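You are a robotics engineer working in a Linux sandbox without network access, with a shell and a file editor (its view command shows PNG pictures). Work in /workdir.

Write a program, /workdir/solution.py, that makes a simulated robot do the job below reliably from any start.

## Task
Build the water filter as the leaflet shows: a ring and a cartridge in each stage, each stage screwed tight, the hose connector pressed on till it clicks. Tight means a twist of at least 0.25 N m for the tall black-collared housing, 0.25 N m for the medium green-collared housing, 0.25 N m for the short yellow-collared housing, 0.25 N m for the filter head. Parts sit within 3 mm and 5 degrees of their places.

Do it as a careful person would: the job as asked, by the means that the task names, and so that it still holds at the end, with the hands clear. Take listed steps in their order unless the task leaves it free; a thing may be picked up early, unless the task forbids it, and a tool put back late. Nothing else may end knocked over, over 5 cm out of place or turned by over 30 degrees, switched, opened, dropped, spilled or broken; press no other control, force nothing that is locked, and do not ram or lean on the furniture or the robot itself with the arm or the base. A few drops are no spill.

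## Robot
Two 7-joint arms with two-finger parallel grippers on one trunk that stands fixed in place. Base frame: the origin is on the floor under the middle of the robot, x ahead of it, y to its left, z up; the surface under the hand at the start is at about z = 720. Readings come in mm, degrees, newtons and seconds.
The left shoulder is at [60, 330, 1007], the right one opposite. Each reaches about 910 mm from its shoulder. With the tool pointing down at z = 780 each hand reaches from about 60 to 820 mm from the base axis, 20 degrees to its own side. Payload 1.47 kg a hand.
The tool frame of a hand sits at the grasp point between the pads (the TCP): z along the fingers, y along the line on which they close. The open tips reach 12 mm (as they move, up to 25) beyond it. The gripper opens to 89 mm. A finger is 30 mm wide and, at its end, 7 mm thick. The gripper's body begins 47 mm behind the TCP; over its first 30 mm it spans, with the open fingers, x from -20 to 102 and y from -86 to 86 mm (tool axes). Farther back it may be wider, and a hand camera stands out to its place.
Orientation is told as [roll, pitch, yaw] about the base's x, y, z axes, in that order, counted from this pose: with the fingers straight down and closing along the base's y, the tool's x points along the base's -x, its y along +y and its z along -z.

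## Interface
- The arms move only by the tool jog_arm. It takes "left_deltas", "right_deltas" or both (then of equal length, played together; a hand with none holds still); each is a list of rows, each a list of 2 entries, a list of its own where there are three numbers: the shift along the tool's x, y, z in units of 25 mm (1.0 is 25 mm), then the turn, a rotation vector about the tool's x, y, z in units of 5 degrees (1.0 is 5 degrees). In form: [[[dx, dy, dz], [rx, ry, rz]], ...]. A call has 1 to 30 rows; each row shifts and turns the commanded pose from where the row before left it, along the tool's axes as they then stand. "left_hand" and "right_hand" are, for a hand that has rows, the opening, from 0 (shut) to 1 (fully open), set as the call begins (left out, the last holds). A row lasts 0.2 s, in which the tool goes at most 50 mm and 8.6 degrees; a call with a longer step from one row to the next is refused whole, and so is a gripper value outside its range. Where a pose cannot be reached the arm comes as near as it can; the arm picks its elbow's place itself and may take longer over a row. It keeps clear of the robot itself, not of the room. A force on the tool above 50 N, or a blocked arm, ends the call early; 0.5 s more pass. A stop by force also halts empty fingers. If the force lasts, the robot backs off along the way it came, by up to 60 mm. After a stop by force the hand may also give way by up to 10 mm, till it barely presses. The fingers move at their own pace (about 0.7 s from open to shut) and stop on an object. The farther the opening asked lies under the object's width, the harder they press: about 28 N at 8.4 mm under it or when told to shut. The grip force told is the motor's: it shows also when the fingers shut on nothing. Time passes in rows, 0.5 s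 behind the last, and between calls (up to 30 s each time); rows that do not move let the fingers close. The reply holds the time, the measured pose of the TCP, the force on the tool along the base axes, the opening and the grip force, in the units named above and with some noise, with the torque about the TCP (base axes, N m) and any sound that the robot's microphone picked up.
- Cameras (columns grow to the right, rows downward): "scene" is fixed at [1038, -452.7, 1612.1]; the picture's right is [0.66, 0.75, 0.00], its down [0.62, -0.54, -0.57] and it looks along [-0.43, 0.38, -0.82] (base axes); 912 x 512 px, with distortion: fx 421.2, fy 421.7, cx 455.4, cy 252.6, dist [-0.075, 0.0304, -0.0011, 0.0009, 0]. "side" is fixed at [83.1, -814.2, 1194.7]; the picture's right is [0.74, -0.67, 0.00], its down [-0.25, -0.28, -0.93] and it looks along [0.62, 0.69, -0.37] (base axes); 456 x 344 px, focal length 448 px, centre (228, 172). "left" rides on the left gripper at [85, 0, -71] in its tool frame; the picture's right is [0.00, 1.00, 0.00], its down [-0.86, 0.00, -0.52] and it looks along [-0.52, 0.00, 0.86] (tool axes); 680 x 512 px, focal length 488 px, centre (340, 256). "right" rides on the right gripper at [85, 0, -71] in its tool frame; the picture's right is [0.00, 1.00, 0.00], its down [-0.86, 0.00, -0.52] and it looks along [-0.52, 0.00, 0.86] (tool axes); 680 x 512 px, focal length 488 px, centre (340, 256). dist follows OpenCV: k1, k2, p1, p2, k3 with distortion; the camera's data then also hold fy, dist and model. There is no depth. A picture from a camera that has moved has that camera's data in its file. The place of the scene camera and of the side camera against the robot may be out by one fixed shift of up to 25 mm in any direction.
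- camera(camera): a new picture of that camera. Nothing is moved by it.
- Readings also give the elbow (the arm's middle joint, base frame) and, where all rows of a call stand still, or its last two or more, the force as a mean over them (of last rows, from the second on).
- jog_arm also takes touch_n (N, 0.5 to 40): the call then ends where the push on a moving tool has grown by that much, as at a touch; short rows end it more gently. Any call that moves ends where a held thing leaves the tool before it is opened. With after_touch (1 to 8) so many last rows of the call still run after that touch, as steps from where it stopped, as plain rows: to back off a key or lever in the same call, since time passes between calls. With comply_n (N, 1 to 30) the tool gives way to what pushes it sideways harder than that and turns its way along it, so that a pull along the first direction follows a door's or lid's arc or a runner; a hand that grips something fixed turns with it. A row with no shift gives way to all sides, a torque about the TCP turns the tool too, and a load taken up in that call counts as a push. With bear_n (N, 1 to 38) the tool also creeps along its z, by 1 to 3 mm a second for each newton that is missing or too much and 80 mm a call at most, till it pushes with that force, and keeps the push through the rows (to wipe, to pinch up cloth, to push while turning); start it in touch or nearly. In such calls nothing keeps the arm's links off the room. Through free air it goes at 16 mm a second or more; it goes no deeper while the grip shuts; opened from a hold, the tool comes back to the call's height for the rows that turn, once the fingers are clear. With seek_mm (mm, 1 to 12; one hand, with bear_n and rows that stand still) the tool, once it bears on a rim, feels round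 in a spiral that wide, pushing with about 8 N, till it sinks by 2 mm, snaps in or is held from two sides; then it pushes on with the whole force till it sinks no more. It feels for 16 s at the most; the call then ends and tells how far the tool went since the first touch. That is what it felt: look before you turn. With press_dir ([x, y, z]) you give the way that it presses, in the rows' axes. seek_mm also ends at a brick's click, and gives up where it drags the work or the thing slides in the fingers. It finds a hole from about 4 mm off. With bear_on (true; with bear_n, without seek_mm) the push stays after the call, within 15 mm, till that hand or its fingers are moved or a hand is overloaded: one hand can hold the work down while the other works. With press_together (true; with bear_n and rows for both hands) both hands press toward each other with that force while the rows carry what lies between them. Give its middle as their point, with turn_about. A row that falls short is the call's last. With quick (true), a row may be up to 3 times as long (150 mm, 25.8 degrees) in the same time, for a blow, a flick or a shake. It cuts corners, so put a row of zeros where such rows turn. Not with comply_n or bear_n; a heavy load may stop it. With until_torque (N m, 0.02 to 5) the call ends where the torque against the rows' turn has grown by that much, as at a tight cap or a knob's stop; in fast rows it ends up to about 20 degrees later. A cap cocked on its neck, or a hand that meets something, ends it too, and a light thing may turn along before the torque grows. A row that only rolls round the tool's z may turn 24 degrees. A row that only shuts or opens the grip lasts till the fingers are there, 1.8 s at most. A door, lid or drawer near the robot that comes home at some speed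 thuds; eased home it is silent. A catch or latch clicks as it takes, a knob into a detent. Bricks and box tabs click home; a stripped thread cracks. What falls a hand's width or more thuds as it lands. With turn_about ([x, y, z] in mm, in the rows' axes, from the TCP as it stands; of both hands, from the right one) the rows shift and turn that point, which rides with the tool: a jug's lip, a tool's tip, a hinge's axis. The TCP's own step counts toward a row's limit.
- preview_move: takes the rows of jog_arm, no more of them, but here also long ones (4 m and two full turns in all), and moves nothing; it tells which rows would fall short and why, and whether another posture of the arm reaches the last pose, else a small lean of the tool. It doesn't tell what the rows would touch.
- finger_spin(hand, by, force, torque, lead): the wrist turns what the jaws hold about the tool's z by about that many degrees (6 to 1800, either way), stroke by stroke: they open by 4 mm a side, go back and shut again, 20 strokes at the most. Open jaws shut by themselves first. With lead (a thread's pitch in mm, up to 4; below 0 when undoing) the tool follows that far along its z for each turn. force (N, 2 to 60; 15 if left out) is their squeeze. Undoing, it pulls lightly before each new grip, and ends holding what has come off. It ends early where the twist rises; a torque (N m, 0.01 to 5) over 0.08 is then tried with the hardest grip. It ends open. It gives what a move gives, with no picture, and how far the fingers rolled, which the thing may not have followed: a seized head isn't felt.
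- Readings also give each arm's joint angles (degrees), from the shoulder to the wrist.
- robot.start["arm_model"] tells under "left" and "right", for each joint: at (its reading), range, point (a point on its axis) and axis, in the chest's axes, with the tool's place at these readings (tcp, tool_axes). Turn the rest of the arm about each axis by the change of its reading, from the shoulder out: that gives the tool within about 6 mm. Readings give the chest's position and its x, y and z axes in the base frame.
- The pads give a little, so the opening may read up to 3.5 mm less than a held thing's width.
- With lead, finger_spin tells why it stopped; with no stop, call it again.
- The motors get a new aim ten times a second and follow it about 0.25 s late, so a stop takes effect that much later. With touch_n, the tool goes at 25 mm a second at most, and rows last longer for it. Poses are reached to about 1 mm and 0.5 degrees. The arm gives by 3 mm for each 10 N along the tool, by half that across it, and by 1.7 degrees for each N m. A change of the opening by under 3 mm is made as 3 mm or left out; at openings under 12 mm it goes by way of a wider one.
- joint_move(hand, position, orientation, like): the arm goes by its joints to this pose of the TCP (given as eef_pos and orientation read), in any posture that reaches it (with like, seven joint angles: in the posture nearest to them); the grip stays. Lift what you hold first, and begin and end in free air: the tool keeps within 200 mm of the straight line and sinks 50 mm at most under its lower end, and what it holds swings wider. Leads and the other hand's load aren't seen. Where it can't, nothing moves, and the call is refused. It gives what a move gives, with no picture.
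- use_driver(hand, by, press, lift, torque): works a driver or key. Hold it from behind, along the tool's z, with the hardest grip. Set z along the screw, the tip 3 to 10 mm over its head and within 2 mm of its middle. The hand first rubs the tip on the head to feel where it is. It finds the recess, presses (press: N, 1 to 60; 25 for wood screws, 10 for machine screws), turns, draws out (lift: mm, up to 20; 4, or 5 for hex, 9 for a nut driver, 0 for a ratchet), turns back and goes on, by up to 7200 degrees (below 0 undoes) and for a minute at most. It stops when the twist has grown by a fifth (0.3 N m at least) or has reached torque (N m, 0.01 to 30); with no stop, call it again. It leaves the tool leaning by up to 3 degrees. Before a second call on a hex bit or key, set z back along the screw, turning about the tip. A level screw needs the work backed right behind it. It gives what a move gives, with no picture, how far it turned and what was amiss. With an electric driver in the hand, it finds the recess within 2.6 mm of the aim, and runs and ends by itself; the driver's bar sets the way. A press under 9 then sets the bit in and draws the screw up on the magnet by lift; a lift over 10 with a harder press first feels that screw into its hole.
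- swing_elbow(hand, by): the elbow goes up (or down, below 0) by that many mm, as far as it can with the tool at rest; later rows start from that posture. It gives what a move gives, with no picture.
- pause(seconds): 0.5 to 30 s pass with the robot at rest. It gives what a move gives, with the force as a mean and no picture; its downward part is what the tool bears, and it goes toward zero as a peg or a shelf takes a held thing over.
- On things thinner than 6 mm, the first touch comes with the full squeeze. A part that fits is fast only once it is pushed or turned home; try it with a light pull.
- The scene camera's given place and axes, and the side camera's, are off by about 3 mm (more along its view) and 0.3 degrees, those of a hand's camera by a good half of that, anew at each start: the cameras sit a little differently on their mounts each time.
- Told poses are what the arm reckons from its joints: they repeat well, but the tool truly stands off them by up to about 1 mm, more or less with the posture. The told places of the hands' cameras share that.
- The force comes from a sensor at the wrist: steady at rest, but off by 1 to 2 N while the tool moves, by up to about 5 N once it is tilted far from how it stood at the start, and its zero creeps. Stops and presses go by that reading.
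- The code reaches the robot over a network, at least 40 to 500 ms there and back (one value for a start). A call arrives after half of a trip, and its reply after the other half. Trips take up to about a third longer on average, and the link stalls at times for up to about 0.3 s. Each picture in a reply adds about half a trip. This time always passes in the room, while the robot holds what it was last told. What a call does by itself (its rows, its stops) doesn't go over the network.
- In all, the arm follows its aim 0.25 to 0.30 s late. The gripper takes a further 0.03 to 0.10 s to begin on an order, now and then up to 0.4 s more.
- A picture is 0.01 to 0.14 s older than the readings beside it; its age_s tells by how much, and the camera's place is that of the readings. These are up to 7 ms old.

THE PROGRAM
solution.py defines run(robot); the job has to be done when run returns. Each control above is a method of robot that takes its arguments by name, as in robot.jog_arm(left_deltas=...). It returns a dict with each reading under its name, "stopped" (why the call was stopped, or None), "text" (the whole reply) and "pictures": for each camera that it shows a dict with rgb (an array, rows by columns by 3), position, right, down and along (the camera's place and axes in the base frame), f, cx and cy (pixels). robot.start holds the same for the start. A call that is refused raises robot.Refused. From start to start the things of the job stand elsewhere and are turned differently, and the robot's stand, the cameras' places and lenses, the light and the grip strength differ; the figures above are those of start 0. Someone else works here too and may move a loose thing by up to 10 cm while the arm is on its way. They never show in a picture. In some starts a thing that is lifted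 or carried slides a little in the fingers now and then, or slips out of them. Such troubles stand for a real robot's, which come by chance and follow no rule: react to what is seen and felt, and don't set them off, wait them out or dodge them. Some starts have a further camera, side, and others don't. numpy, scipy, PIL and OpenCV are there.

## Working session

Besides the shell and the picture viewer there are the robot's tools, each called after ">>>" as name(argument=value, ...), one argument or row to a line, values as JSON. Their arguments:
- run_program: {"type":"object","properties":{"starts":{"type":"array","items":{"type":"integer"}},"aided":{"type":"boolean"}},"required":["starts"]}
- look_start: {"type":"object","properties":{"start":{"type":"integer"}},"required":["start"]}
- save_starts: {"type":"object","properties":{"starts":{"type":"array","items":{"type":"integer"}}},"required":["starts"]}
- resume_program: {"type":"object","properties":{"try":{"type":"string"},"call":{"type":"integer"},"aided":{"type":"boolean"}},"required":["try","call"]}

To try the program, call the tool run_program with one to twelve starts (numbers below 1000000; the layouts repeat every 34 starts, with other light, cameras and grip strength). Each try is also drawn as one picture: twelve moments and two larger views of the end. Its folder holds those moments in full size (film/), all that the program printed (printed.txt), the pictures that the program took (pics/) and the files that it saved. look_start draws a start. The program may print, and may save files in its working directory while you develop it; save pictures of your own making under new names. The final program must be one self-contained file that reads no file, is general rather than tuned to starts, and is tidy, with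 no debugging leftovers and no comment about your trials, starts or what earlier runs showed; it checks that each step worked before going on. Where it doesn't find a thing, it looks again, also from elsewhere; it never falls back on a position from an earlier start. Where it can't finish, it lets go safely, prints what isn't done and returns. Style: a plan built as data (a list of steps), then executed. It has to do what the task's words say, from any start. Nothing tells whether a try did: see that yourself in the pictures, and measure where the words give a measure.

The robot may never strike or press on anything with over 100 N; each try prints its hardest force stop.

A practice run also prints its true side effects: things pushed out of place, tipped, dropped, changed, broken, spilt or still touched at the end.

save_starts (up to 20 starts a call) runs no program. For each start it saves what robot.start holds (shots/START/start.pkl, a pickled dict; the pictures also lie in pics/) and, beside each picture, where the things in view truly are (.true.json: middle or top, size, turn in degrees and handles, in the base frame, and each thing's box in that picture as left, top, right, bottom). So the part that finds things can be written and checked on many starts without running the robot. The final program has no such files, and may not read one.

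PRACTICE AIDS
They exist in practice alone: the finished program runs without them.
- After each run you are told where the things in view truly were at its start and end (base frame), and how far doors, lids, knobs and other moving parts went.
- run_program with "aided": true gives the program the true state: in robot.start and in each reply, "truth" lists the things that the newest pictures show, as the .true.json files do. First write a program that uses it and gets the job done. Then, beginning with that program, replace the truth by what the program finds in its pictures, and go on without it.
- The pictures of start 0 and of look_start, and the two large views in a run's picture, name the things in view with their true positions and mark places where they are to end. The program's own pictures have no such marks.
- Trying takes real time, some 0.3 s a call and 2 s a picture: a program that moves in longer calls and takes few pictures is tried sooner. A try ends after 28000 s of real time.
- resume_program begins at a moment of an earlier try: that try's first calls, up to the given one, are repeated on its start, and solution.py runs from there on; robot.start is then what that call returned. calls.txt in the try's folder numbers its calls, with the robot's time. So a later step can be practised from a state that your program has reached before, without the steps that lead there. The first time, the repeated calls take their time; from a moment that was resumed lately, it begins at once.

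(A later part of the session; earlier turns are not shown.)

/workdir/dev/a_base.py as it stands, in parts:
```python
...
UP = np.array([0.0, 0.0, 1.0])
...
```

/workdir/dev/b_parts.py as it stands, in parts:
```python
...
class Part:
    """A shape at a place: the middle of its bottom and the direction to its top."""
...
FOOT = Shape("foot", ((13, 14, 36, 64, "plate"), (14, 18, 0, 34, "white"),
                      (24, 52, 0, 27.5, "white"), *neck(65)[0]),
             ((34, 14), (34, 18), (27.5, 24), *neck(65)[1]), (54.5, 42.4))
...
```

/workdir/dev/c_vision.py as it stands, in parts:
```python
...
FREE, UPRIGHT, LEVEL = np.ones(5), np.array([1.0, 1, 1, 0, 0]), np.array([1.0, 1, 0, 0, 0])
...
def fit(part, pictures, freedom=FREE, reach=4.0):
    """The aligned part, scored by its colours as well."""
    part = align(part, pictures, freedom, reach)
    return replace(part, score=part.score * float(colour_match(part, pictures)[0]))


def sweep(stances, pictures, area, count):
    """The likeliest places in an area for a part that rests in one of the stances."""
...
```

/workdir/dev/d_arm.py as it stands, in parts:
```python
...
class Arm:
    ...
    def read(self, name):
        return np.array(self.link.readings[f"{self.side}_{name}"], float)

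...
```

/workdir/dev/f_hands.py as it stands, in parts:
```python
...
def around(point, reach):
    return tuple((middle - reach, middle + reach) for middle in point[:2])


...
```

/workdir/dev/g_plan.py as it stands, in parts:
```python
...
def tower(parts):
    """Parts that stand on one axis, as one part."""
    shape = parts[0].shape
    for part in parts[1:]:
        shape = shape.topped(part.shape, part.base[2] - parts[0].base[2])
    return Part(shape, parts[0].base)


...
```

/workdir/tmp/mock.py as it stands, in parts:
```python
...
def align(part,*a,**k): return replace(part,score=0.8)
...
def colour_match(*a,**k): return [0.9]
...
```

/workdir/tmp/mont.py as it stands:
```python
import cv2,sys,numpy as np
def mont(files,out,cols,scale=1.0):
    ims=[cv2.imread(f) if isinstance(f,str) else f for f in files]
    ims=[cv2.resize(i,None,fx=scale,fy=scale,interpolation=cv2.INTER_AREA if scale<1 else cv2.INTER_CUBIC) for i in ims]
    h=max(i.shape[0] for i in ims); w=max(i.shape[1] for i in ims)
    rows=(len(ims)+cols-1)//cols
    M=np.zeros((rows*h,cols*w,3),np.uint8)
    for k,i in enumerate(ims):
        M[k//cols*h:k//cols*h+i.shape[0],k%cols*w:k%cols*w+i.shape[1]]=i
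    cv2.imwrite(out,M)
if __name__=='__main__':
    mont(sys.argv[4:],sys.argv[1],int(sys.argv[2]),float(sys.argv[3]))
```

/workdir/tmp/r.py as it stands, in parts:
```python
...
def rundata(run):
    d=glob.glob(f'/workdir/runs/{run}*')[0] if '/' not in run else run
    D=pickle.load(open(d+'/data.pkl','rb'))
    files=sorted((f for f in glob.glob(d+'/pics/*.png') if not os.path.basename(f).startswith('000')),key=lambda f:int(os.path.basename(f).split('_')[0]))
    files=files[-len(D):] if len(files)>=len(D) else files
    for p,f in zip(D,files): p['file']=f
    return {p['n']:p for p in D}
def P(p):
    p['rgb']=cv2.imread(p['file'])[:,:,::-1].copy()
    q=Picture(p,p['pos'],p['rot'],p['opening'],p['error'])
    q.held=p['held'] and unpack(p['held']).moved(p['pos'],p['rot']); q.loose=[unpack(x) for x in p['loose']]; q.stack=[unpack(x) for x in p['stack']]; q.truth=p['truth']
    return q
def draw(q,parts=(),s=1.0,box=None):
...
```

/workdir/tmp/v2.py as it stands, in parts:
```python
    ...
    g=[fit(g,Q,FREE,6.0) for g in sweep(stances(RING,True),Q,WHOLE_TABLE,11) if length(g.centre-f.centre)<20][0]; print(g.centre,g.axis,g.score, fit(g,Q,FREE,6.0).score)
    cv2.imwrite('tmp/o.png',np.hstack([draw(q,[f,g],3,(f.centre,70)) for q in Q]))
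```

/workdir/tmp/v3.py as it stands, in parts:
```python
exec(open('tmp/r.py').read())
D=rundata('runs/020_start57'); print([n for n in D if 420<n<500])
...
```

>>> run_program(
  starts=[57,53,58,65,59,34,36,42,51,55,56,66],
  aided=true,
)

```text
start 57: the program ran to its end; ended at 1354 s after 786 calls; force stops 0; side effects: none; picture: runs/025_start57/film.png
truly, at the start (base frame, mm): filter foot middle [640.0, -21.0, 752.0], turned -82.0 degrees; sealing ring middle [563.0, -246.0, 739.0], turned -91.0 degrees; carbon cartridge middle [681.0, -166.0, 753.0], turned 109.0 degrees; sealing ring middle [562.0, -324.0, 739.0], turned -91.0 degrees; zeolite cartridge middle [631.0, -173.0, 749.0], turned -91.0 degrees; sealing ring middle [641.0, -248.0, 739.0], turned -91.0 degrees; felt cartridge middle [561.0, -171.0, 745.0], turned -91.0 degrees; sealing ring middle [640.0, -326.0, 739.0], turned -91.0 degrees; mesh cartridge middle [707.0, -249.0, 739.0], turned -91.0 degrees; tall black-collared housing middle [682.0, 226.0, 757.0], turned -90.0 degrees; medium green-collared housing middle [682.0, 134.0, 753.0], turned -90.0 degrees; short yellow-collared housing middle [592.0, 220.0, 749.0], turned -125.0 degrees; filter head middle [567.0, 115.0, 747.0], turned 41.0 degrees; hose connector middle [781.0, -319.0, 734.0], turned -147.0 degrees; green housing tray middle [630.0, 180.0, 728.0], turned -90.0 degrees; cartridge board middle [629.0, -253.0, 728.0], turned -91.0 degrees
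truly, at the end (base frame, mm): filter foot middle [405.0, -17.0, 752.0], turned -79.0 degrees; sealing ring middle [405.0, -17.0, 774.0], turned -63.0 degrees; carbon cartridge middle [405.0, -16.0, 801.0], turned 119.0 degrees; sealing ring middle [406.0, -17.0, 831.0], turned -69.0 degrees; zeolite cartridge middle [405.0, -17.0, 854.0], turned -73.0 degrees; sealing ring middle [406.0, -17.0, 881.0], turned -74.0 degrees; felt cartridge middle [405.0, -16.0, 900.0], turned -77.0 degrees; sealing ring middle [405.0, -16.0, 922.0], turned -73.0 degrees; mesh cartridge middle [405.0, -16.0, 935.0], turned -66.0 degrees; tall black-collared housing middle [405.0, -17.0, 809.0], turned -149.0 degrees; medium green-collared housing middle [405.0, -17.0, 862.0], turned -138.0 degrees; short yellow-collared housing middle [405.0, -17.0, 908.0], turned 180.0 degrees; filter head middle [405.0, -17.0, 947.0], turned 1.0 degrees; hose connector middle [405.0, -17.0, 976.0], turned -176.0 degrees; blue t-shirt middle [463.0, -556.0, 765.0], its own corners (two of the hem, then the upper outer ends) [[563.0, -600.0, 722.0], [530.0, -581.0, 721.0], [560.0, -516.0, 750.0], [560.0, -531.0, 724.0]], the middle of its top edge [405.0, -534.0, 798.0], 12% lying open; cartridge board middle [630.0, -253.0, 728.0], turned -91.0 degrees

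start 53: the program ran to its end; ended at 1622 s after 842 calls; force stops 0; side effects: none; picture: runs/025_start53/film.png
truly, at the start (base frame, mm): filter foot middle [638.0, -43.0, 752.0], turned -84.0 degrees; sealing ring middle [558.0, -259.0, 739.0], turned -88.0 degrees; carbon cartridge middle [664.0, -172.0, 753.0], turned 173.0 degrees; sealing ring middle [561.0, -337.0, 739.0], turned -88.0 degrees; zeolite cartridge middle [615.0, -190.0, 749.0], turned 89.0 degrees; sealing ring middle [636.0, -256.0, 739.0], turned -88.0 degrees; felt cartridge middle [551.0, -184.0, 745.0], turned -88.0 degrees; sealing ring middle [639.0, -334.0, 739.0], turned -88.0 degrees; mesh cartridge middle [702.0, -254.0, 739.0], turned -88.0 degrees; tall black-collared housing middle [662.0, 208.0, 751.0], turned -119.0 degrees; medium green-collared housing middle [679.0, 104.0, 753.0], turned -90.0 degrees; short yellow-collared housing middle [548.0, 187.0, 749.0], turned 49.0 degrees; filter head middle [548.0, 83.0, 747.0], turned -89.0 degrees; hose connector middle [753.0, -343.0, 735.0], turned 71.0 degrees; cartridge board middle [624.0, -262.0, 728.0], turned -88.0 degrees; green housing tray middle [627.0, 150.0, 728.0], turned -90.0 degrees
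truly, at the end (base frame, mm): filter foot middle [423.0, -65.0, 752.0], turned -82.0 degrees; sealing ring middle [423.0, -66.0, 774.0], turned 74.0 degrees; carbon cartridge middle [422.0, -64.0, 801.0], turned 168.0 degrees; sealing ring middle [423.0, -65.0, 831.0], turned -70.0 degrees; zeolite cartridge middle [423.0, -65.0, 854.0], turned 101.0 degrees; sealing ring middle [423.0, -64.0, 881.0], turned -79.0 degrees; felt cartridge middle [423.0, -64.0, 900.0], turned -80.0 degrees; sealing ring middle [424.0, -65.0, 922.0], turned -67.0 degrees; mesh cartridge middle [423.0, -64.0, 935.0], turned -99.0 degrees; tall black-collared housing middle [423.0, -65.0, 809.0], turned -161.0 degrees; medium green-collared housing middle [423.0, -65.0, 862.0], turned -142.0 degrees; short yellow-collared housing middle [423.0, -65.0, 908.0], turned -8.0 degrees; filter head middle [423.0, -65.0, 947.0], turned -131.0 degrees; hose connector middle [423.0, -65.0, 976.0], turned 44.0 degrees; blue t-shirt middle [463.0, -556.0, 765.0], its own corners (two of the hem, then the upper outer ends) [[563.0, -600.0, 722.0], [530.0, -581.0, 721.0], [560.0, -516.0, 750.0], [560.0, -531.0, 724.0]], the middle of its top edge [405.0, -534.0, 798.0], 12% lying open; cartridge board middle [625.0, -261.0, 728.0], turned -88.0 degrees

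start 58: the program ran to its end; ended at 1406 s after 803 calls; force stops 0; side effects: none; picture: runs/025_start58/film.png
truly, at the start (base frame, mm): filter foot middle [616.0, 65.0, 752.0], turned 100.0 degrees; sealing ring middle [562.0, -148.0, 739.0], turned -89.0 degrees; carbon cartridge middle [675.0, -67.0, 753.0], turned 0.0 degrees; sealing ring middle [563.0, -226.0, 739.0], turned -89.0 degrees; zeolite cartridge middle [627.0, -72.0, 749.0], turned -89.0 degrees; sealing ring middle [640.0, -146.0, 739.0], turned -89.0 degrees; felt cartridge middle [557.0, -73.0, 745.0], turned -89.0 degrees; sealing ring middle [641.0, -224.0, 739.0], turned -89.0 degrees; mesh cartridge middle [746.0, -193.0, 736.0], turned 96.0 degrees; tall black-collared housing middle [695.0, 338.0, 751.0], turned -116.0 degrees; medium green-collared housing middle [682.0, 234.0, 753.0], turned -90.0 degrees; short yellow-collared housing middle [578.0, 326.0, 749.0], turned -90.0 degrees; filter head middle [578.0, 234.0, 747.0], turned -90.0 degrees; hose connector middle [740.0, -241.0, 743.0], turned 38.0 degrees; green housing tray middle [630.0, 280.0, 728.0], turned -90.0 degrees; cartridge board middle [628.0, -152.0, 728.0], turned -89.0 degrees
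truly, at the end (base frame, mm): filter foot middle [397.0, 68.0, 752.0], turned 101.0 degrees; sealing ring middle [397.0, 69.0, 774.0], turned 79.0 degrees; carbon cartridge middle [396.0, 68.0, 801.0], turned 19.0 degrees; sealing ring middle [397.0, 68.0, 831.0], turned -60.0 degrees; zeolite cartridge middle [397.0, 67.0, 854.0], turned -72.0 degrees; sealing ring middle [397.0, 69.0, 881.0], turned -71.0 degrees; felt cartridge middle [397.0, 68.0, 900.0], turned -75.0 degrees; sealing ring middle [397.0, 68.0, 922.0], turned -65.0 degrees; tall black-collared housing middle [397.0, 68.0, 809.0], turned -110.0 degrees; medium green-collared housing middle [397.0, 68.0, 862.0], turned -143.0 degrees; short yellow-collared housing middle [397.0, 68.0, 908.0], turned -156.0 degrees; filter head middle [397.0, 68.0, 947.0], turned -140.0 degrees; hose connector middle [397.0, 68.0, 976.0], turned -31.0 degrees; blue t-shirt middle [463.0, -456.0, 765.0], its own corners (two of the hem, then the upper outer ends) [[563.0, -500.0, 722.0], [530.0, -481.0, 721.0], [560.0, -416.0, 750.0], [560.0, -431.0, 724.0]], the middle of its top edge [405.0, -434.0, 798.0], 12% lying open; green housing tray middle [630.0, 280.0, 728.0], turned -90.0 degrees

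start 65: the program ran to its end; ended at 295 s after 141 calls; force stops 0; side effects: none; picture: runs/025_start65/film.png
truly, at the start (base frame, mm): filter foot middle [690.0, 177.0, 752.0], turned -95.0 degrees; sealing ring middle [614.0, -50.0, 739.0], turned -90.0 degrees; carbon cartridge middle [750.0, 25.0, 753.0], turned -90.0 degrees; sealing ring middle [614.0, -128.0, 739.0], turned -90.0 degrees; zeolite cartridge middle [680.0, 25.0, 749.0], turned -90.0 degrees; sealing ring middle [692.0, -50.0, 739.0], turned -90.0 degrees; felt cartridge middle [630.0, 43.0, 745.0], turned 13.0 degrees; sealing ring middle [692.0, -128.0, 739.0], turned -90.0 degrees; mesh cartridge middle [799.0, -55.0, 735.0], turned -33.0 degrees; tall black-collared housing middle [745.0, 421.0, 751.0], turned 21.0 degrees; medium green-collared housing middle [732.0, 340.0, 753.0], turned -86.0 degrees; short yellow-collared housing middle [639.0, 420.0, 749.0], turned -4.0 degrees; filter head middle [615.0, 313.0, 747.0], turned -101.0 degrees; hose connector middle [789.0, -120.0, 743.0], turned 40.0 degrees; cartridge board middle [680.0, -55.0, 728.0], turned -90.0 degrees; blue t-shirt middle [513.0, -356.0, 765.0], its own corners (two of the hem, then the upper outer ends) [[613.0, -400.0, 722.0], [580.0, -381.0, 721.0], [610.0, -316.0, 750.0], [610.0, -331.0, 724.0]], the middle of its top edge [455.0, -334.0, 798.0], 12% lying open
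truly, at the end (base frame, mm): filter foot middle [459.0, 149.0, 752.0], turned -99.0 degrees; sealing ring middle [614.0, -50.0, 739.0], turned -90.0 degrees; carbon cartridge middle [750.0, 25.0, 753.0], turned -90.0 degrees; sealing ring middle [614.0, -128.0, 739.0], turned -90.0 degrees; zeolite cartridge middle [680.0, 25.0, 749.0], turned -90.0 degrees; sealing ring middle [692.0, -50.0, 739.0], turned -90.0 degrees; felt cartridge middle [630.0, 43.0, 745.0], turned 13.0 degrees; sealing ring middle [692.0, -128.0, 739.0], turned -90.0 degrees; mesh cartridge middle [799.0, -55.0, 735.0], turned -33.0 degrees; tall black-collared housing middle [745.0, 421.0, 751.0], turned 21.0 degrees; medium green-collared housing middle [732.0, 340.0, 753.0], turned -86.0 degrees; short yellow-collared housing middle [639.0, 420.0, 749.0], turned -4.0 degrees; filter head middle [615.0, 313.0, 747.0], turned -101.0 degrees; hose connector middle [789.0, -120.0, 743.0], turned 40.0 degrees; blue t-shirt middle [513.0, -356.0, 765.0], its own corners (two of the hem, then the upper outer ends) [[613.0, -400.0, 722.0], [580.0, -381.0, 721.0], [610.0, -316.0, 750.0], [610.0, -331.0, 724.0]], the middle of its top edge [455.0, -334.0, 798.0], 12% lying open; green housing tray middle [677.0, 382.0, 728.0], turned -86.0 degrees

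start 59: the program ran to its end; ended at 1903 s after 830 calls; force stops 0; side effects: none; picture: runs/025_start59/film.png
truly, at the start (base frame, mm): filter foot middle [703.0, 133.0, 752.0], turned -7.0 degrees; sealing ring middle [614.0, -100.0, 739.0], turned -90.0 degrees; carbon cartridge middle [750.0, -25.0, 753.0], turned -90.0 degrees; sealing ring middle [614.0, -178.0, 739.0], turned -90.0 degrees; zeolite cartridge middle [680.0, -25.0, 749.0], turned -90.0 degrees; sealing ring middle [692.0, -100.0, 739.0], turned -90.0 degrees; felt cartridge middle [621.0, -17.0, 745.0], turned 77.0 degrees; sealing ring middle [692.0, -178.0, 739.0], turned -90.0 degrees; mesh cartridge middle [755.0, -162.0, 739.0], turned -116.0 degrees; tall black-collared housing middle [714.0, 388.0, 751.0], turned -100.0 degrees; medium green-collared housing middle [706.0, 268.0, 753.0], turned 171.0 degrees; short yellow-collared housing middle [628.0, 376.0, 749.0], turned -90.0 degrees; filter head middle [614.0, 272.0, 747.0], turned 32.0 degrees; hose connector middle [778.0, -254.0, 734.0], turned -91.0 degrees; green housing tray middle [680.0, 330.0, 728.0], turned -90.0 degrees; blue t-shirt middle [513.0, -406.0, 765.0], its own corners (two of the hem, then the upper outer ends) [[613.0, -450.0, 722.0], [580.0, -431.0, 721.0], [610.0, -366.0, 750.0], [610.0, -381.0, 724.0]], the middle of its top edge [455.0, -384.0, 798.0], 12% lying open
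truly, at the end (base frame, mm): filter foot middle [451.0, 75.0, 752.0], turned -14.0 degrees; sealing ring middle [451.0, 75.0, 774.0], turned 76.0 degrees; carbon cartridge middle [450.0, 75.0, 801.0], turned -105.0 degrees; sealing ring middle [451.0, 76.0, 831.0], turned -68.0 degrees; zeolite cartridge middle [451.0, 76.0, 854.0], turned -79.0 degrees; sealing ring middle [451.0, 76.0, 881.0], turned -81.0 degrees; felt cartridge middle [451.0, 75.0, 900.0], turned 79.0 degrees; sealing ring middle [450.0, 76.0, 922.0], turned -62.0 degrees; mesh cartridge middle [451.0, 76.0, 935.0], turned 6.0 degrees; tall black-collared housing middle [451.0, 75.0, 809.0], turned -139.0 degrees; medium green-collared housing middle [451.0, 75.0, 862.0], turned 120.0 degrees; short yellow-collared housing middle [451.0, 75.0, 908.0], turned -150.0 degrees; filter head middle [451.0, 75.0, 947.0], turned -12.0 degrees; hose connector middle [451.0, 75.0, 976.0], turned 88.0 degrees; blue t-shirt middle [513.0, -406.0, 765.0], its own corners (two of the hem, then the upper outer ends) [[613.0, -450.0, 722.0], [580.0, -431.0, 721.0], [610.0, -366.0, 750.0], [610.0, -381.0, 724.0]], the middle of its top edge [455.0, -384.0, 798.0], 12% lying open; green housing tray middle [680.0, 330.0, 728.0], turned -90.0 degrees

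start 34: the program ran to its end; ended at 1697 s after 810 calls; force stops 0; side effects: none; picture: runs/025_start34/film.png
truly, at the start (base frame, mm): filter foot middle [666.0, 36.0, 752.0], turned -85.0 degrees; sealing ring middle [562.0, -196.0, 739.0], turned -91.0 degrees; carbon cartridge middle [700.0, -125.0, 753.0], turned -91.0 degrees; sealing ring middle [560.0, -274.0, 739.0], turned -91.0 degrees; zeolite cartridge middle [626.0, -109.0, 749.0], turned -110.0 degrees; sealing ring middle [640.0, -198.0, 739.0], turned -91.0 degrees; felt cartridge middle [560.0, -121.0, 745.0], turned -91.0 degrees; sealing ring middle [638.0, -276.0, 739.0], turned -91.0 degrees; mesh cartridge middle [706.0, -200.0, 739.0], turned -91.0 degrees; tall black-collared housing middle [705.0, 273.0, 751.0], turned 167.0 degrees; medium green-collared housing middle [682.0, 184.0, 753.0], turned -90.0 degrees; short yellow-collared housing middle [574.0, 296.0, 749.0], turned -102.0 degrees; filter head middle [578.0, 184.0, 747.0], turned -90.0 degrees; hose connector middle [794.0, -342.0, 734.0], turned 138.0 degrees; blue t-shirt middle [463.0, -506.0, 765.0], its own corners (two of the hem, then the upper outer ends) [[563.0, -550.0, 722.0], [530.0, -531.0, 721.0], [560.0, -466.0, 750.0], [560.0, -481.0, 724.0]], the middle of its top edge [405.0, -484.0, 798.0], 12% lying open; green housing tray middle [630.0, 230.0, 728.0], turned -90.0 degrees
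truly, at the end (base frame, mm): filter foot middle [396.0, 42.0, 752.0], turned -79.0 degrees; sealing ring middle [397.0, 42.0, 774.0], turned 69.0 degrees; carbon cartridge middle [396.0, 42.0, 801.0], turned -65.0 degrees; sealing ring middle [397.0, 43.0, 831.0], turned -61.0 degrees; zeolite cartridge middle [396.0, 42.0, 854.0], turned -95.0 degrees; sealing ring middle [397.0, 43.0, 881.0], turned -68.0 degrees; felt cartridge middle [397.0, 42.0, 900.0], turned -80.0 degrees; sealing ring middle [396.0, 42.0, 922.0], turned -63.0 degrees; mesh cartridge middle [397.0, 41.0, 935.0], turned -83.0 degrees; tall black-collared housing middle [396.0, 42.0, 809.0], turned -138.0 degrees; medium green-collared housing middle [396.0, 42.0, 862.0], turned -137.0 degrees; short yellow-collared housing middle [396.0, 42.0, 908.0], turned -161.0 degrees; filter head middle [396.0, 42.0, 947.0], turned -133.0 degrees; hose connector middle [396.0, 42.0, 976.0], turned 75.0 degrees; blue t-shirt middle [463.0, -506.0, 765.0], its own corners (two of the hem, then the upper outer ends) [[563.0, -550.0, 722.0], [530.0, -531.0, 721.0], [560.0, -466.0, 750.0], [560.0, -481.0, 724.0]], the middle of its top edge [405.0, -484.0, 798.0], 12% lying open; green housing tray middle [630.0, 230.0, 728.0], turned -90.0 degrees

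start 36: the program ran to its end; ended at 1289 s after 762 calls; force stops 1, the hardest at 50 N; side effects: none; picture: runs/025_start36/film.png
truly, at the start (base frame, mm): filter foot middle [657.0, 18.0, 752.0], turned -96.0 degrees; sealing ring middle [557.0, -206.0, 739.0], turned -87.0 degrees; carbon cartridge middle [690.0, -125.0, 753.0], turned -87.0 degrees; sealing ring middle [561.0, -284.0, 739.0], turned -87.0 degrees; zeolite cartridge middle [644.0, -139.0, 749.0], turned -1.0 degrees; sealing ring middle [635.0, -202.0, 739.0], turned -87.0 degrees; felt cartridge middle [574.0, -117.0, 745.0], turned 31.0 degrees; sealing ring middle [639.0, -280.0, 739.0], turned -87.0 degrees; mesh cartridge middle [708.0, -328.0, 735.0], turned 26.0 degrees; tall black-collared housing middle [682.0, 276.0, 757.0], turned -90.0 degrees; medium green-collared housing middle [694.0, 198.0, 753.0], turned -12.0 degrees; short yellow-collared housing middle [578.0, 276.0, 749.0], turned -90.0 degrees; filter head middle [550.0, 163.0, 747.0], turned -120.0 degrees; hose connector middle [719.0, -196.0, 743.0], turned 82.0 degrees; cartridge board middle [624.0, -208.0, 728.0], turned -87.0 degrees; blue t-shirt middle [463.0, -506.0, 765.0], its own corners (two of the hem, then the upper outer ends) [[563.0, -550.0, 722.0], [530.0, -531.0, 721.0], [560.0, -466.0, 750.0], [560.0, -481.0, 724.0]], the middle of its top edge [405.0, -484.0, 798.0], 12% lying open
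truly, at the end (base frame, mm): filter foot middle [393.0, 22.0, 752.0], turned -102.0 degrees; sealing ring middle [394.0, 22.0, 774.0], turned 82.0 degrees; carbon cartridge middle [393.0, 22.0, 801.0], turned -91.0 degrees; sealing ring middle [394.0, 22.0, 831.0], turned -59.0 degrees; zeolite cartridge middle [394.0, 22.0, 854.0], turned 22.0 degrees; sealing ring middle [393.0, 22.0, 881.0], turned -69.0 degrees; felt cartridge middle [393.0, 22.0, 900.0], turned 42.0 degrees; sealing ring middle [394.0, 21.0, 922.0], turned -65.0 degrees; mesh cartridge middle [394.0, 23.0, 935.0], turned 96.0 degrees; tall black-collared housing middle [393.0, 22.0, 809.0], turned -146.0 degrees; medium green-collared housing middle [393.0, 22.0, 862.0], turned -60.0 degrees; short yellow-collared housing middle [393.0, 22.0, 908.0], turned -152.0 degrees; filter head middle [393.0, 22.0, 947.0], turned -166.0 degrees; hose connector middle [394.0, 22.0, 976.0], turned -20.0 degrees; blue t-shirt middle [463.0, -506.0, 765.0], its own corners (two of the hem, then the upper outer ends) [[563.0, -550.0, 722.0], [530.0, -531.0, 721.0], [560.0, -466.0, 750.0], [560.0, -481.0, 724.0]], the middle of its top edge [405.0, -484.0, 798.0], 12% lying open; green housing tray middle [630.0, 230.0, 728.0], turned -90.0 degrees

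start 42: the program ran to its end; ended at 1649 s after 805 calls; force stops 0; side effects: none; picture: runs/025_start42/film.png
truly, at the start (base frame, mm): filter foot middle [661.0, 179.0, 752.0], turned 10.0 degrees; sealing ring middle [614.0, -50.0, 739.0], turned -90.0 degrees; carbon cartridge middle [750.0, 25.0, 753.0], turned -90.0 degrees; sealing ring middle [614.0, -128.0, 739.0], turned -90.0 degrees; zeolite cartridge middle [680.0, 25.0, 749.0], turned -90.0 degrees; sealing ring middle [692.0, -50.0, 739.0], turned -90.0 degrees; felt cartridge middle [628.0, 31.0, 745.0], turned -12.0 degrees; sealing ring middle [692.0, -128.0, 739.0], turned -90.0 degrees; mesh cartridge middle [758.0, -50.0, 739.0], turned -90.0 degrees; tall black-collared housing middle [719.0, 431.0, 757.0], turned -88.0 degrees; medium green-collared housing middle [723.0, 339.0, 753.0], turned -88.0 degrees; short yellow-collared housing middle [606.0, 448.0, 749.0], turned 56.0 degrees; filter head middle [626.0, 312.0, 747.0], turned 60.0 degrees; hose connector middle [797.0, -109.0, 739.0], turned -49.0 degrees; blue t-shirt middle [513.0, -356.0, 765.0], its own corners (two of the hem, then the upper outer ends) [[613.0, -400.0, 722.0], [580.0, -381.0, 721.0], [610.0, -316.0, 750.0], [610.0, -331.0, 724.0]], the middle of its top edge [455.0, -334.0, 798.0], 12% lying open
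truly, at the end (base frame, mm): filter foot middle [442.0, 74.0, 752.0], turned 10.0 degrees; sealing ring middle [441.0, 74.0, 774.0], turned -89.0 degrees; carbon cartridge middle [442.0, 74.0, 801.0], turned -74.0 degrees; sealing ring middle [442.0, 73.0, 831.0], turned -80.0 degrees; zeolite cartridge middle [442.0, 73.0, 854.0], turned -98.0 degrees; sealing ring middle [442.0, 74.0, 881.0], turned -80.0 degrees; felt cartridge middle [442.0, 74.0, 900.0], turned -29.0 degrees; sealing ring middle [442.0, 73.0, 922.0], turned -62.0 degrees; mesh cartridge middle [442.0, 74.0, 935.0], turned -86.0 degrees; tall black-collared housing middle [442.0, 74.0, 809.0], turned -145.0 degrees; medium green-collared housing middle [442.0, 74.0, 862.0], turned -108.0 degrees; short yellow-collared housing middle [442.0, 74.0, 908.0], turned 35.0 degrees; filter head middle [442.0, 74.0, 947.0], turned 17.0 degrees; hose connector middle [442.0, 74.0, 976.0], turned -139.0 degrees; blue t-shirt middle [513.0, -356.0, 765.0], its own corners (two of the hem, then the upper outer ends) [[613.0, -400.0, 722.0], [580.0, -381.0, 721.0], [610.0, -316.0, 750.0], [610.0, -331.0, 724.0]], the middle of its top edge [455.0, -334.0, 798.0], 12% lying open; green housing tray middle [669.0, 383.0, 728.0], turned -88.0 degrees

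start 51: the program ran to its end; ended at 1944 s after 961 calls; force stops 0; side effects: none; picture: runs/025_start51/film.png
truly, at the start (base frame, mm): filter foot middle [652.0, 115.0, 752.0], turned -92.0 degrees; sealing ring middle [564.0, -100.0, 739.0], turned -90.0 degrees; carbon cartridge middle [700.0, -25.0, 753.0], turned -90.0 degrees; sealing ring middle [564.0, -178.0, 739.0], turned -90.0 degrees; zeolite cartridge middle [630.0, -25.0, 749.0], turned -90.0 degrees; sealing ring middle [642.0, -100.0, 739.0], turned -90.0 degrees; felt cartridge middle [560.0, -25.0, 745.0], turned -90.0 degrees; sealing ring middle [642.0, -178.0, 739.0], turned -90.0 degrees; mesh cartridge middle [744.0, -230.0, 735.0], turned -6.0 degrees; tall black-collared housing middle [674.0, 366.0, 752.0], turned -109.0 degrees; medium green-collared housing middle [663.0, 269.0, 753.0], turned -97.0 degrees; short yellow-collared housing middle [571.0, 373.0, 749.0], turned -97.0 degrees; filter head middle [562.0, 258.0, 747.0], turned -130.0 degrees; hose connector middle [773.0, -200.0, 734.0], turned -33.0 degrees; cartridge board middle [630.0, -105.0, 728.0], turned -90.0 degrees; blue t-shirt middle [464.0, -406.0, 765.0], its own corners (two of the hem, then the upper outer ends) [[563.0, -450.0, 722.0], [530.0, -431.0, 721.0], [560.0, -366.0, 750.0], [561.0, -381.0, 724.0]], the middle of its top edge [405.0, -384.0, 798.0], 12% lying open
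truly, at the end (base frame, mm): filter foot middle [396.0, 71.0, 752.0], turned -99.0 degrees; sealing ring middle [397.0, 70.0, 774.0], turned 73.0 degrees; carbon cartridge middle [396.0, 71.0, 801.0], turned -72.0 degrees; sealing ring middle [396.0, 70.0, 831.0], turned -60.0 degrees; zeolite cartridge middle [396.0, 71.0, 854.0], turned -75.0 degrees; sealing ring middle [396.0, 71.0, 881.0], turned -69.0 degrees; felt cartridge middle [396.0, 71.0, 900.0], turned -70.0 degrees; sealing ring middle [396.0, 71.0, 922.0], turned -59.0 degrees; mesh cartridge middle [396.0, 71.0, 935.0], turned 102.0 degrees; tall black-collared housing middle [396.0, 71.0, 809.0], turned -88.0 degrees; medium green-collared housing middle [396.0, 71.0, 862.0], turned -151.0 degrees; short yellow-collared housing middle [396.0, 71.0, 908.0], turned -161.0 degrees; filter head middle [396.0, 71.0, 947.0], turned 176.0 degrees; hose connector middle [396.0, 71.0, 976.0], turned -124.0 degrees; blue t-shirt middle [464.0, -406.0, 765.0], its own corners (two of the hem, then the upper outer ends) [[563.0, -450.0, 722.0], [530.0, -431.0, 721.0], [560.0, -366.0, 750.0], [561.0, -381.0, 724.0]], the middle of its top edge [405.0, -384.0, 798.0], 12% lying open; green housing tray middle [617.0, 321.0, 728.0], turned -97.0 degrees

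start 55: the program ran to its end; ended at 1792 s after 839 calls; force stops 0; side effects: none; picture: runs/025_start55/film.png
truly, at the start (base frame, mm): filter foot middle [685.0, -31.0, 752.0], turned 157.0 degrees; sealing ring middle [614.0, -250.0, 739.0], turned -90.0 degrees; carbon cartridge middle [750.0, -175.0, 753.0], turned -90.0 degrees; sealing ring middle [614.0, -328.0, 739.0], turned -90.0 degrees; zeolite cartridge middle [705.0, -191.0, 749.0], turned 0.0 degrees; sealing ring middle [692.0, -250.0, 739.0], turned -90.0 degrees; felt cartridge middle [610.0, -175.0, 745.0], turned -90.0 degrees; sealing ring middle [692.0, -328.0, 739.0], turned -90.0 degrees; mesh cartridge middle [758.0, -250.0, 739.0], turned -90.0 degrees; tall black-collared housing middle [728.0, 188.0, 752.0], turned -100.0 degrees; medium green-collared housing middle [707.0, 127.0, 753.0], turned -176.0 degrees; short yellow-collared housing middle [628.0, 226.0, 749.0], turned -90.0 degrees; filter head middle [611.0, 118.0, 747.0], turned -38.0 degrees; hose connector middle [787.0, -311.0, 743.0], turned 69.0 degrees; green housing tray middle [680.0, 180.0, 728.0], turned -90.0 degrees; cartridge board middle [680.0, -255.0, 728.0], turned -90.0 degrees
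truly, at the end (base frame, mm): filter foot middle [449.0, -36.0, 752.0], turned 146.0 degrees; sealing ring middle [450.0, -35.0, 774.0], turned -67.0 degrees; carbon cartridge middle [449.0, -35.0, 801.0], turned -62.0 degrees; sealing ring middle [450.0, -36.0, 831.0], turned -75.0 degrees; zeolite cartridge middle [450.0, -36.0, 854.0], turned 14.0 degrees; sealing ring middle [449.0, -35.0, 881.0], turned -84.0 degrees; felt cartridge middle [449.0, -36.0, 900.0], turned -78.0 degrees; sealing ring middle [449.0, -37.0, 922.0], turned -76.0 degrees; mesh cartridge middle [449.0, -36.0, 935.0], turned -65.0 degrees; tall black-collared housing middle [449.0, -36.0, 809.0], turned 75.0 degrees; medium green-collared housing middle [449.0, -36.0, 862.0], turned 135.0 degrees; short yellow-collared housing middle [449.0, -36.0, 908.0], turned -151.0 degrees; filter head middle [449.0, -36.0, 947.0], turned -81.0 degrees; hose connector middle [449.0, -36.0, 976.0], turned -39.0 degrees; blue t-shirt middle [513.0, -556.0, 765.0], its own corners (two of the hem, then the upper outer ends) [[613.0, -600.0, 722.0], [580.0, -581.0, 721.0], [610.0, -516.0, 750.0], [610.0, -531.0, 724.0]], the middle of its top edge [455.0, -534.0, 798.0], 12% lying open

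start 56: the program ran to its end; ended at 1445 s after 772 calls; force stops 0; side effects: none; picture: runs/025_start56/film.png
truly, at the start (base frame, mm): filter foot middle [632.0, -19.0, 752.0], turned -9.0 degrees; sealing ring middle [566.0, -259.0, 739.0], turned -93.0 degrees; carbon cartridge middle [685.0, -204.0, 753.0], turned 5.0 degrees; sealing ring middle [562.0, -336.0, 739.0], turned -93.0 degrees; zeolite cartridge middle [636.0, -187.0, 749.0], turned -93.0 degrees; sealing ring middle [644.0, -263.0, 739.0], turned -93.0 degrees; felt cartridge middle [562.0, -175.0, 745.0], turned 43.0 degrees; sealing ring middle [640.0, -341.0, 739.0], turned -93.0 degrees; mesh cartridge middle [710.0, -266.0, 739.0], turned -93.0 degrees; tall black-collared housing middle [682.0, 226.0, 757.0], turned -90.0 degrees; medium green-collared housing middle [682.0, 134.0, 753.0], turned -90.0 degrees; short yellow-collared housing middle [603.0, 212.0, 749.0], turned 101.0 degrees; filter head middle [595.0, 120.0, 747.0], turned 15.0 degrees; hose connector middle [732.0, -358.0, 743.0], turned 21.0 degrees; green housing tray middle [630.0, 180.0, 728.0], turned -90.0 degrees; cartridge board middle [632.0, -267.0, 728.0], turned -93.0 degrees
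truly, at the end (base frame, mm): filter foot middle [406.0, -27.0, 752.0], turned -12.0 degrees; sealing ring middle [407.0, -26.0, 774.0], turned -69.0 degrees; carbon cartridge middle [406.0, -27.0, 801.0], turned 25.0 degrees; sealing ring middle [406.0, -26.0, 831.0], turned -64.0 degrees; zeolite cartridge middle [407.0, -27.0, 854.0], turned -76.0 degrees; sealing ring middle [406.0, -27.0, 881.0], turned -70.0 degrees; felt cartridge middle [406.0, -27.0, 900.0], turned 58.0 degrees; sealing ring middle [407.0, -26.0, 922.0], turned -68.0 degrees; tall black-collared housing middle [406.0, -27.0, 809.0], turned -150.0 degrees; medium green-collared housing middle [406.0, -27.0, 862.0], turned -144.0 degrees; short yellow-collared housing middle [406.0, -27.0, 908.0], turned 48.0 degrees; filter head middle [406.0, -27.0, 947.0], turned -21.0 degrees; hose connector middle [406.0, -27.0, 976.0], turned -19.0 degrees; blue t-shirt middle [463.0, -556.0, 765.0], its own corners (two of the hem, then the upper outer ends) [[563.0, -600.0, 722.0], [530.0, -581.0, 721.0], [560.0, -516.0, 750.0], [560.0, -531.0, 724.0]], the middle of its top edge [405.0, -534.0, 798.0], 12% lying open; cartridge board middle [632.0, -267.0, 728.0], turned -93.0 degrees; low wooden stool middle [613.0, 700.0, 790.0], turned -93.0 degrees

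start 66: the program ran to its end; ended at 1386 s after 764 calls; force stops 0; side effects: none; picture: runs/025_start66/film.png
truly, at the start (base frame, mm): filter foot middle [634.0, 70.0, 752.0], turned -95.0 degrees; sealing ring middle [558.0, -164.0, 739.0], turned -90.0 degrees; carbon cartridge middle [694.0, -90.0, 753.0], turned -90.0 degrees; sealing ring middle [557.0, -242.0, 739.0], turned -90.0 degrees; zeolite cartridge middle [624.0, -89.0, 749.0], turned -90.0 degrees; sealing ring middle [636.0, -164.0, 739.0], turned -90.0 degrees; felt cartridge middle [554.0, -89.0, 745.0], turned -90.0 degrees; sealing ring middle [635.0, -242.0, 739.0], turned -90.0 degrees; mesh cartridge middle [702.0, -165.0, 739.0], turned -90.0 degrees; tall black-collared housing middle [682.0, 326.0, 757.0], turned -90.0 degrees; medium green-collared housing middle [682.0, 234.0, 753.0], turned -90.0 degrees; short yellow-collared housing middle [578.0, 326.0, 749.0], turned -90.0 degrees; filter head middle [556.0, 240.0, 747.0], turned 114.0 degrees; hose connector middle [701.0, -243.0, 752.0], turned -90.0 degrees; cartridge board middle [624.0, -169.0, 728.0], turned -90.0 degrees; green housing tray middle [630.0, 280.0, 728.0], turned -90.0 degrees
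truly, at the end (base frame, mm): filter foot middle [392.0, 70.0, 752.0], turned -106.0 degrees; sealing ring middle [392.0, 70.0, 774.0], turned 79.0 degrees; carbon cartridge middle [392.0, 70.0, 801.0], turned -71.0 degrees; sealing ring middle [392.0, 70.0, 831.0], turned -65.0 degrees; zeolite cartridge middle [392.0, 70.0, 854.0], turned -73.0 degrees; sealing ring middle [393.0, 71.0, 881.0], turned -80.0 degrees; felt cartridge middle [393.0, 70.0, 900.0], turned -76.0 degrees; sealing ring middle [392.0, 70.0, 922.0], turned -61.0 degrees; mesh cartridge middle [393.0, 70.0, 935.0], turned -68.0 degrees; tall black-collared housing middle [392.0, 70.0, 809.0], turned -150.0 degrees; medium green-collared housing middle [392.0, 70.0, 862.0], turned -144.0 degrees; short yellow-collared housing middle [392.0, 70.0, 908.0], turned -156.0 degrees; filter head middle [392.0, 70.0, 947.0], turned 63.0 degrees; hose connector middle [392.0, 70.0, 976.0], turned -32.0 degrees; blue t-shirt middle [463.0, -456.0, 765.0], its own corners (two of the hem, then the upper outer ends) [[563.0, -500.0, 722.0], [530.0, -481.0, 721.0], [560.0, -416.0, 750.0], [560.0, -431.0, 724.0]], the middle of its top edge [405.0, -434.0, 798.0], 12% lying open; green housing tray middle [630.0, 280.0, 728.0], turned -90.0 degrees
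```

```bash
cd /workdir; cat > tmp/s.sh <<'E'
#!/bin/bash
# s.sh RUN : troubles of each try
for d in /workdir/runs/$1_*; do echo "== $(basename $d)"; grep -v "^ *[0-9]* *[0-9]* *! .*{'stops so far" $d/printed.txt | grep -E "^[a-zA-Z]|search|survey|narrowing|eased|held thing| short [0-9.]*$|heard" | grep -v "survey 14 of 14\|'heard': 'snap'" | cut -c1-${2:-170}; done
E
chmod +x tmp/s.sh; tmp/s.sh 025; for s in 58 56; do grep -A12 "STEP put mesh" runs/025_start$s/printed.txt | grep -E "seen|seat" | cut -c1-150; awk '/STEP put mesh/{f=1} /STEP put head/{f=0} f' runs/025_start$s/printed.txt | tail -4 | cut -c1-150; done
```

```text
== 025_start34
 454  974   eased 0.1
 633 1332   search head [645 198 749] t0 s0.97 err[1.2 0.1 1.5] T0
The filter is built.
== 025_start36
 739 1253   eased 12.3
The filter is built.
== 025_start42
 717 1475   search conn [845 -68 735] t98 s0.51 err[-0.6  0.   2.2] T98
The filter is built.
== 025_start51
put felt cartridge: the fingers did not close on the felt cartridge
 467  960   search felt [602 -46 746] t2 s0.81 err[-0.7 -1.   0.9] T0
 495 1008   eased -0.6
 663 1337    ! jog_arm {'stopped': 'stopped in row 9 (right hand): the held thing left the tool; the commanded pose is now the measured one', 'heard': 'thud'}
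put mesh cartridge: the right arm was stopped: stopped in row 9 (right hand): the held thing left the tool; the commanded pose is now the measured one
 669 1345   search mesh [ 453 -123  737] t93 s0.36 err[-2.5 -0.6  0.7] T90
 695 1398 survey 2 of 2 conn [ 775 -202  733] t89 s0.33 err[ 2.4 -2.1 -0.5] T92 mesh [ 453 -122  738] t91 s0.55 err[-1.6  0.4  2.1] T90
 911 1857    ! jog_arm {'stopped': 'stopped in row 6 (right hand): the held thing left the tool; the commanded pose is now the measured one'}
press connector: the right arm was stopped: stopped in row 6 (right hand): the held thing left the tool; the commanded pose is now the measured one
 917 1866   search conn [ 423 -168  744] t0 s0.66 err[-1.1 -0.   1.3] T0
 944 1912   eased 9.5
The filter is built.
== 025_start53
set_out foot: the foot does not slide along
 105  246   search filter 0.70 [423.5 -61.9 720. ]
calibrate foot: the foot has moved
The filter is built.
== 025_start55
 107  278    ! jog_arm {'stopped': 'stopped in row 14 (right hand): the held thing left the tool; the commanded pose is now the measured one'}
put carbon cartridge: the right arm was stopped: stopped in row 14 (right hand): the held thing left the tool; the commanded pose is now the measured one
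 113  287   search carb [508 -26 749] t91 s0.63 err[-0.9  0.4 -0.5] T90
 508 1108   eased -0.4
 627 1358    ! jog_arm {'stopped': 'stopped in row 6 (right hand): the held thing left the tool; the commanded pose is now the measured one'}
lay ring: the right arm was stopped: stopped in row 6 (right hand): the held thing left the tool; the commanded pose is now the measured one
The filter is built.
== 025_start56
The filter is built.
== 025_start57
put zeolite cartridge: the zeolite cartridge does not sit in its place
The filter is built.
== 025_start58
 126  254   eased -0.1
The filter is built.
== 025_start59
The filter is built.
== 025_start65
  68  163   search filter 0.14 [362.5 132.4 720. ]
calibrate foot: the filter is not to be seen
  85  192   search filter 0.12 [505.7  98.2 720. ]
calibrate foot: the filter is not to be seen
 102  222   search filter 0.12 [506.6  98.  720. ]
calibrate foot: the filter is not to be seen
 119  252   search filter 0.13 [365.  132.3 720. ]
calibrate foot: the filter is not to be seen
 136  282   search filter 0.15 [364.8 125.5 720. ]
calibrate foot: the filter is not to be seen
Not done: calibrate foot, lay ring, put carbon cartridge, put tall housing, screw tall housing, lay ring, put zeolite cartridge, put medium housing, screw medium housing,
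== 025_start66
  36   77   search foot [571  47 752] t0 s0.80 err[ 1.9 -0.6  0.2] T0
 260  490    ! jog_arm {'stopped': 'stopped in row 6 (right hand): the held thing left the tool; the commanded pose is now the measured one'}
lay ring: the right arm was stopped: stopped in row 6 (right hand): the held thing left the tool; the commanded pose is now the measured one
 266  498   search ring [ 557 -240  740] t1 s0.75 err[-1.3  0.7  0.5] T0
 740 1346   eased 9.6
The filter is built.
 579 1015   seen mesh [ 748 -191  736] t27 s0.90 err[-0.7  0.7 -0.3] T28 0.79 0.79 moved 3.2
 602 1057   seen mesh [ 457 -196  729] t1 s0.78 err[-0.3 -0.5 -0.8] T0 0.68 0.67 moved 0.8
 627 1094   seen mesh [396  68 935] t1 s0.80 err[-1.3  0.6  0.2] T0 0.67 0.71 moved 0.4
 627 1094   track 0.84 [-0.2 -0.4] shor [396  67 908] t0 s0.00 err[-1.3 -0.5  0. ] T0
 627 1094   seat off [ 0.1  0.1 -0.3]
 627 1094   track 0.88 [0. 0.] shor [396  67 908] t0 s0.00 err[-1.3 -0.5  0. ] T0
 561 1055   seen mesh [ 710 -266  739] t2 s0.97 err[-0.6 -0.4 -0.1] T0 0.85 0.83 moved 0.2
 586 1096   seen mesh [406 -27 936] t0 s0.93 err[-0.8 -0.   0.9] T0 0.77 0.83 moved 0.7
 586 1096   seat off [-0.2 -0.5  0.4]
 586 1096   seen mesh [406 -27 936] t0 s0.93 err[-0.8 -0.   0.9] T0 0.77 0.83 moved 0.7
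 586 1096   track 0.84 [ 0.2 -0. ] shor [406 -26 908] t0 s0.00 err[0.4 0.5 0. ] T0
 586 1096   seat off [-0.2 -0.5  0.4]
 586 1096   track 0.87 [ 0.  -0.2] shor [406 -27 908] t0 s0.00 err[0.4 0.4 0. ] T0
```

```bash
cd /workdir && cut -c1-200 runs/025_start65/printed.txt | head -70
```

```text
   2    3 STEP set_out foot
  11   27   park [-6.1 -0.3  4.9  0.4  2.6 -0.4 -2.9]
  17   35 survey 14 of 14 tall [748 420 753] t90 s0.52 err[ 2.7 -0.9  1.7] T90 conn [ 791 -119  742] t90 s0.62 err[ 1.7  0.8 -1.4] T90 mesh [797 -55 739] t24 s0.46 err[-2.4  0.1  4.3] T26
  18   68   park [-1.1 -0.   1.  -0.1  0.3  0.2 -0.3]
  22   74   seen foot [690 176 754] t0 s0.88 err[-0.4 -1.3  2.1] T0 0.87 0.84 moved 0.5
  22   74   grasp left top cost 0.0 lean 0 w 42 
  27   80   last foot [690 176 754] t0 s0.92 err[-0.4 -1.2  2.1] T0 moved 0.1
  30   86   grip w 42.4 of 42.4 short -0.1 [0.4 0.8 0.9]
  37   96   bears [ 0.5  0.3 -9.3] [ 0.1 -0.1 -0.2]
  39  108   slid [-236.8    0.2    0. ] [454.2 175.  800.5] [ -0.4   0.1 -17.6] [-0.1 -0.1  0. ] [ -7.2   9.3  28.3 138.1  -8.3  34.1 117.7] False
  49  124   bears [-0.5 -0.2 -9.8] [0.7 1.6 0.6]
  50  129   slid [  -2.1 -105.4    0. ] [451.4  75.3 796.7] [-0.5  4.8 -4.2] [-0.3  0.1 -0.1] [ -6.4  20.1  39.6 127.9 -20.8  38.5  47.4] False
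  53  135 STEP calibrate foot
  63  151   track 0.05 [5.1 4.9] foot [458  80 752] t0 s0.00 err[ -1.4 -68.6   0.5] T0
  68  163   search filter 0.14 [362.5 132.4 720. ]
calibrate foot: the filter is not to be seen
  70  166 STEP calibrate foot
  80  181   track 0.02 [5.  4.3] foot [458  80 752] t0 s0.00 err[ -1.4 -69.3   0.5] T0
  85  192   search filter 0.12 [505.7  98.2 720. ]
calibrate foot: the filter is not to be seen
  87  196 STEP calibrate foot
  97  211   track 0.03 [5.1 4.5] foot [458  80 752] t0 s0.00 err[ -1.3 -69.    0.5] T0
 102  222   search filter 0.12 [506.6  98.  720. ]
calibrate foot: the filter is not to be seen
 104  226 STEP calibrate foot
 114  241   track 0.04 [4.9 5.1] foot [457  81 752] t0 s0.00 err[ -1.6 -68.4   0.5] T0
 119  252   search filter 0.13 [365.  132.3 720. ]
calibrate foot: the filter is not to be seen
 121  256 STEP calibrate foot
 131  271   track 0.03 [4.5 4.8] foot [457  80 752] t0 s0.00 err[ -2.  -68.7   0.5] T0
 136  282   search filter 0.15 [364.8 125.5 720. ]
calibrate foot: the filter is not to be seen
 140  291   park [-128.6   74.6  141.7   -1.5  -25.4    6.7   25.4]
Not done: calibrate foot, lay ring, put carbon cartridge, put tall housing, screw tall housing, lay ring, put zeolite cartridge, put medium housing, screw medium housing, lay ring, put felt cartridge,
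                                                                                                                                                                                                        
```

```bash
cd /workdir && export OMP_NUM_THREADS=1 OPENBLAS_NUM_THREADS=1; cat > tmp/x.py <<'E'
exec(open('tmp/r.py').read())
D=rundata('runs/025_start65'); ns=[n for n in D if 52<n<=68]; print(ns)
pics=[P(D[n]) for n in ns]
true=Part(FOOT,np.array([459,149,720.]))
ims=[draw(q,[true],0.6) for q in pics]
cv2.imwrite('tmp/o.png',np.vstack([np.hstack(ims[:4]),np.hstack((ims[4:]+[ims[0]*0]*3)[:4])]))
two=pics[-2:]
print(fit(true,two,LEVEL,5.0).score, align(true,two,LEVEL,5.0).score, colour_match(true,two))
whole=tower(two[0].stack); stance=replace(whole,base=whole.base*UP)
for g in sweep([stance],two,around(whole.base,140),6): print(g.base,g.score)
E
python3 tmp/x.py
```

```text
[55, 57, 59, 61, 63, 66, 68]
0.0 0.0 [0.68]
[477.56 100.48 720.  ] 0.13865470893713858
[507.56  97.48 720.  ] 0.13653289375658284
[465.56 103.48 720.  ] 0.12311047696574608
[588.56  91.48 720.  ] 0.11550616084278881
[363.56 124.48 720.  ] 0.10606688414301195
[420.56 109.48 720.  ] 0.10491405798188337
```

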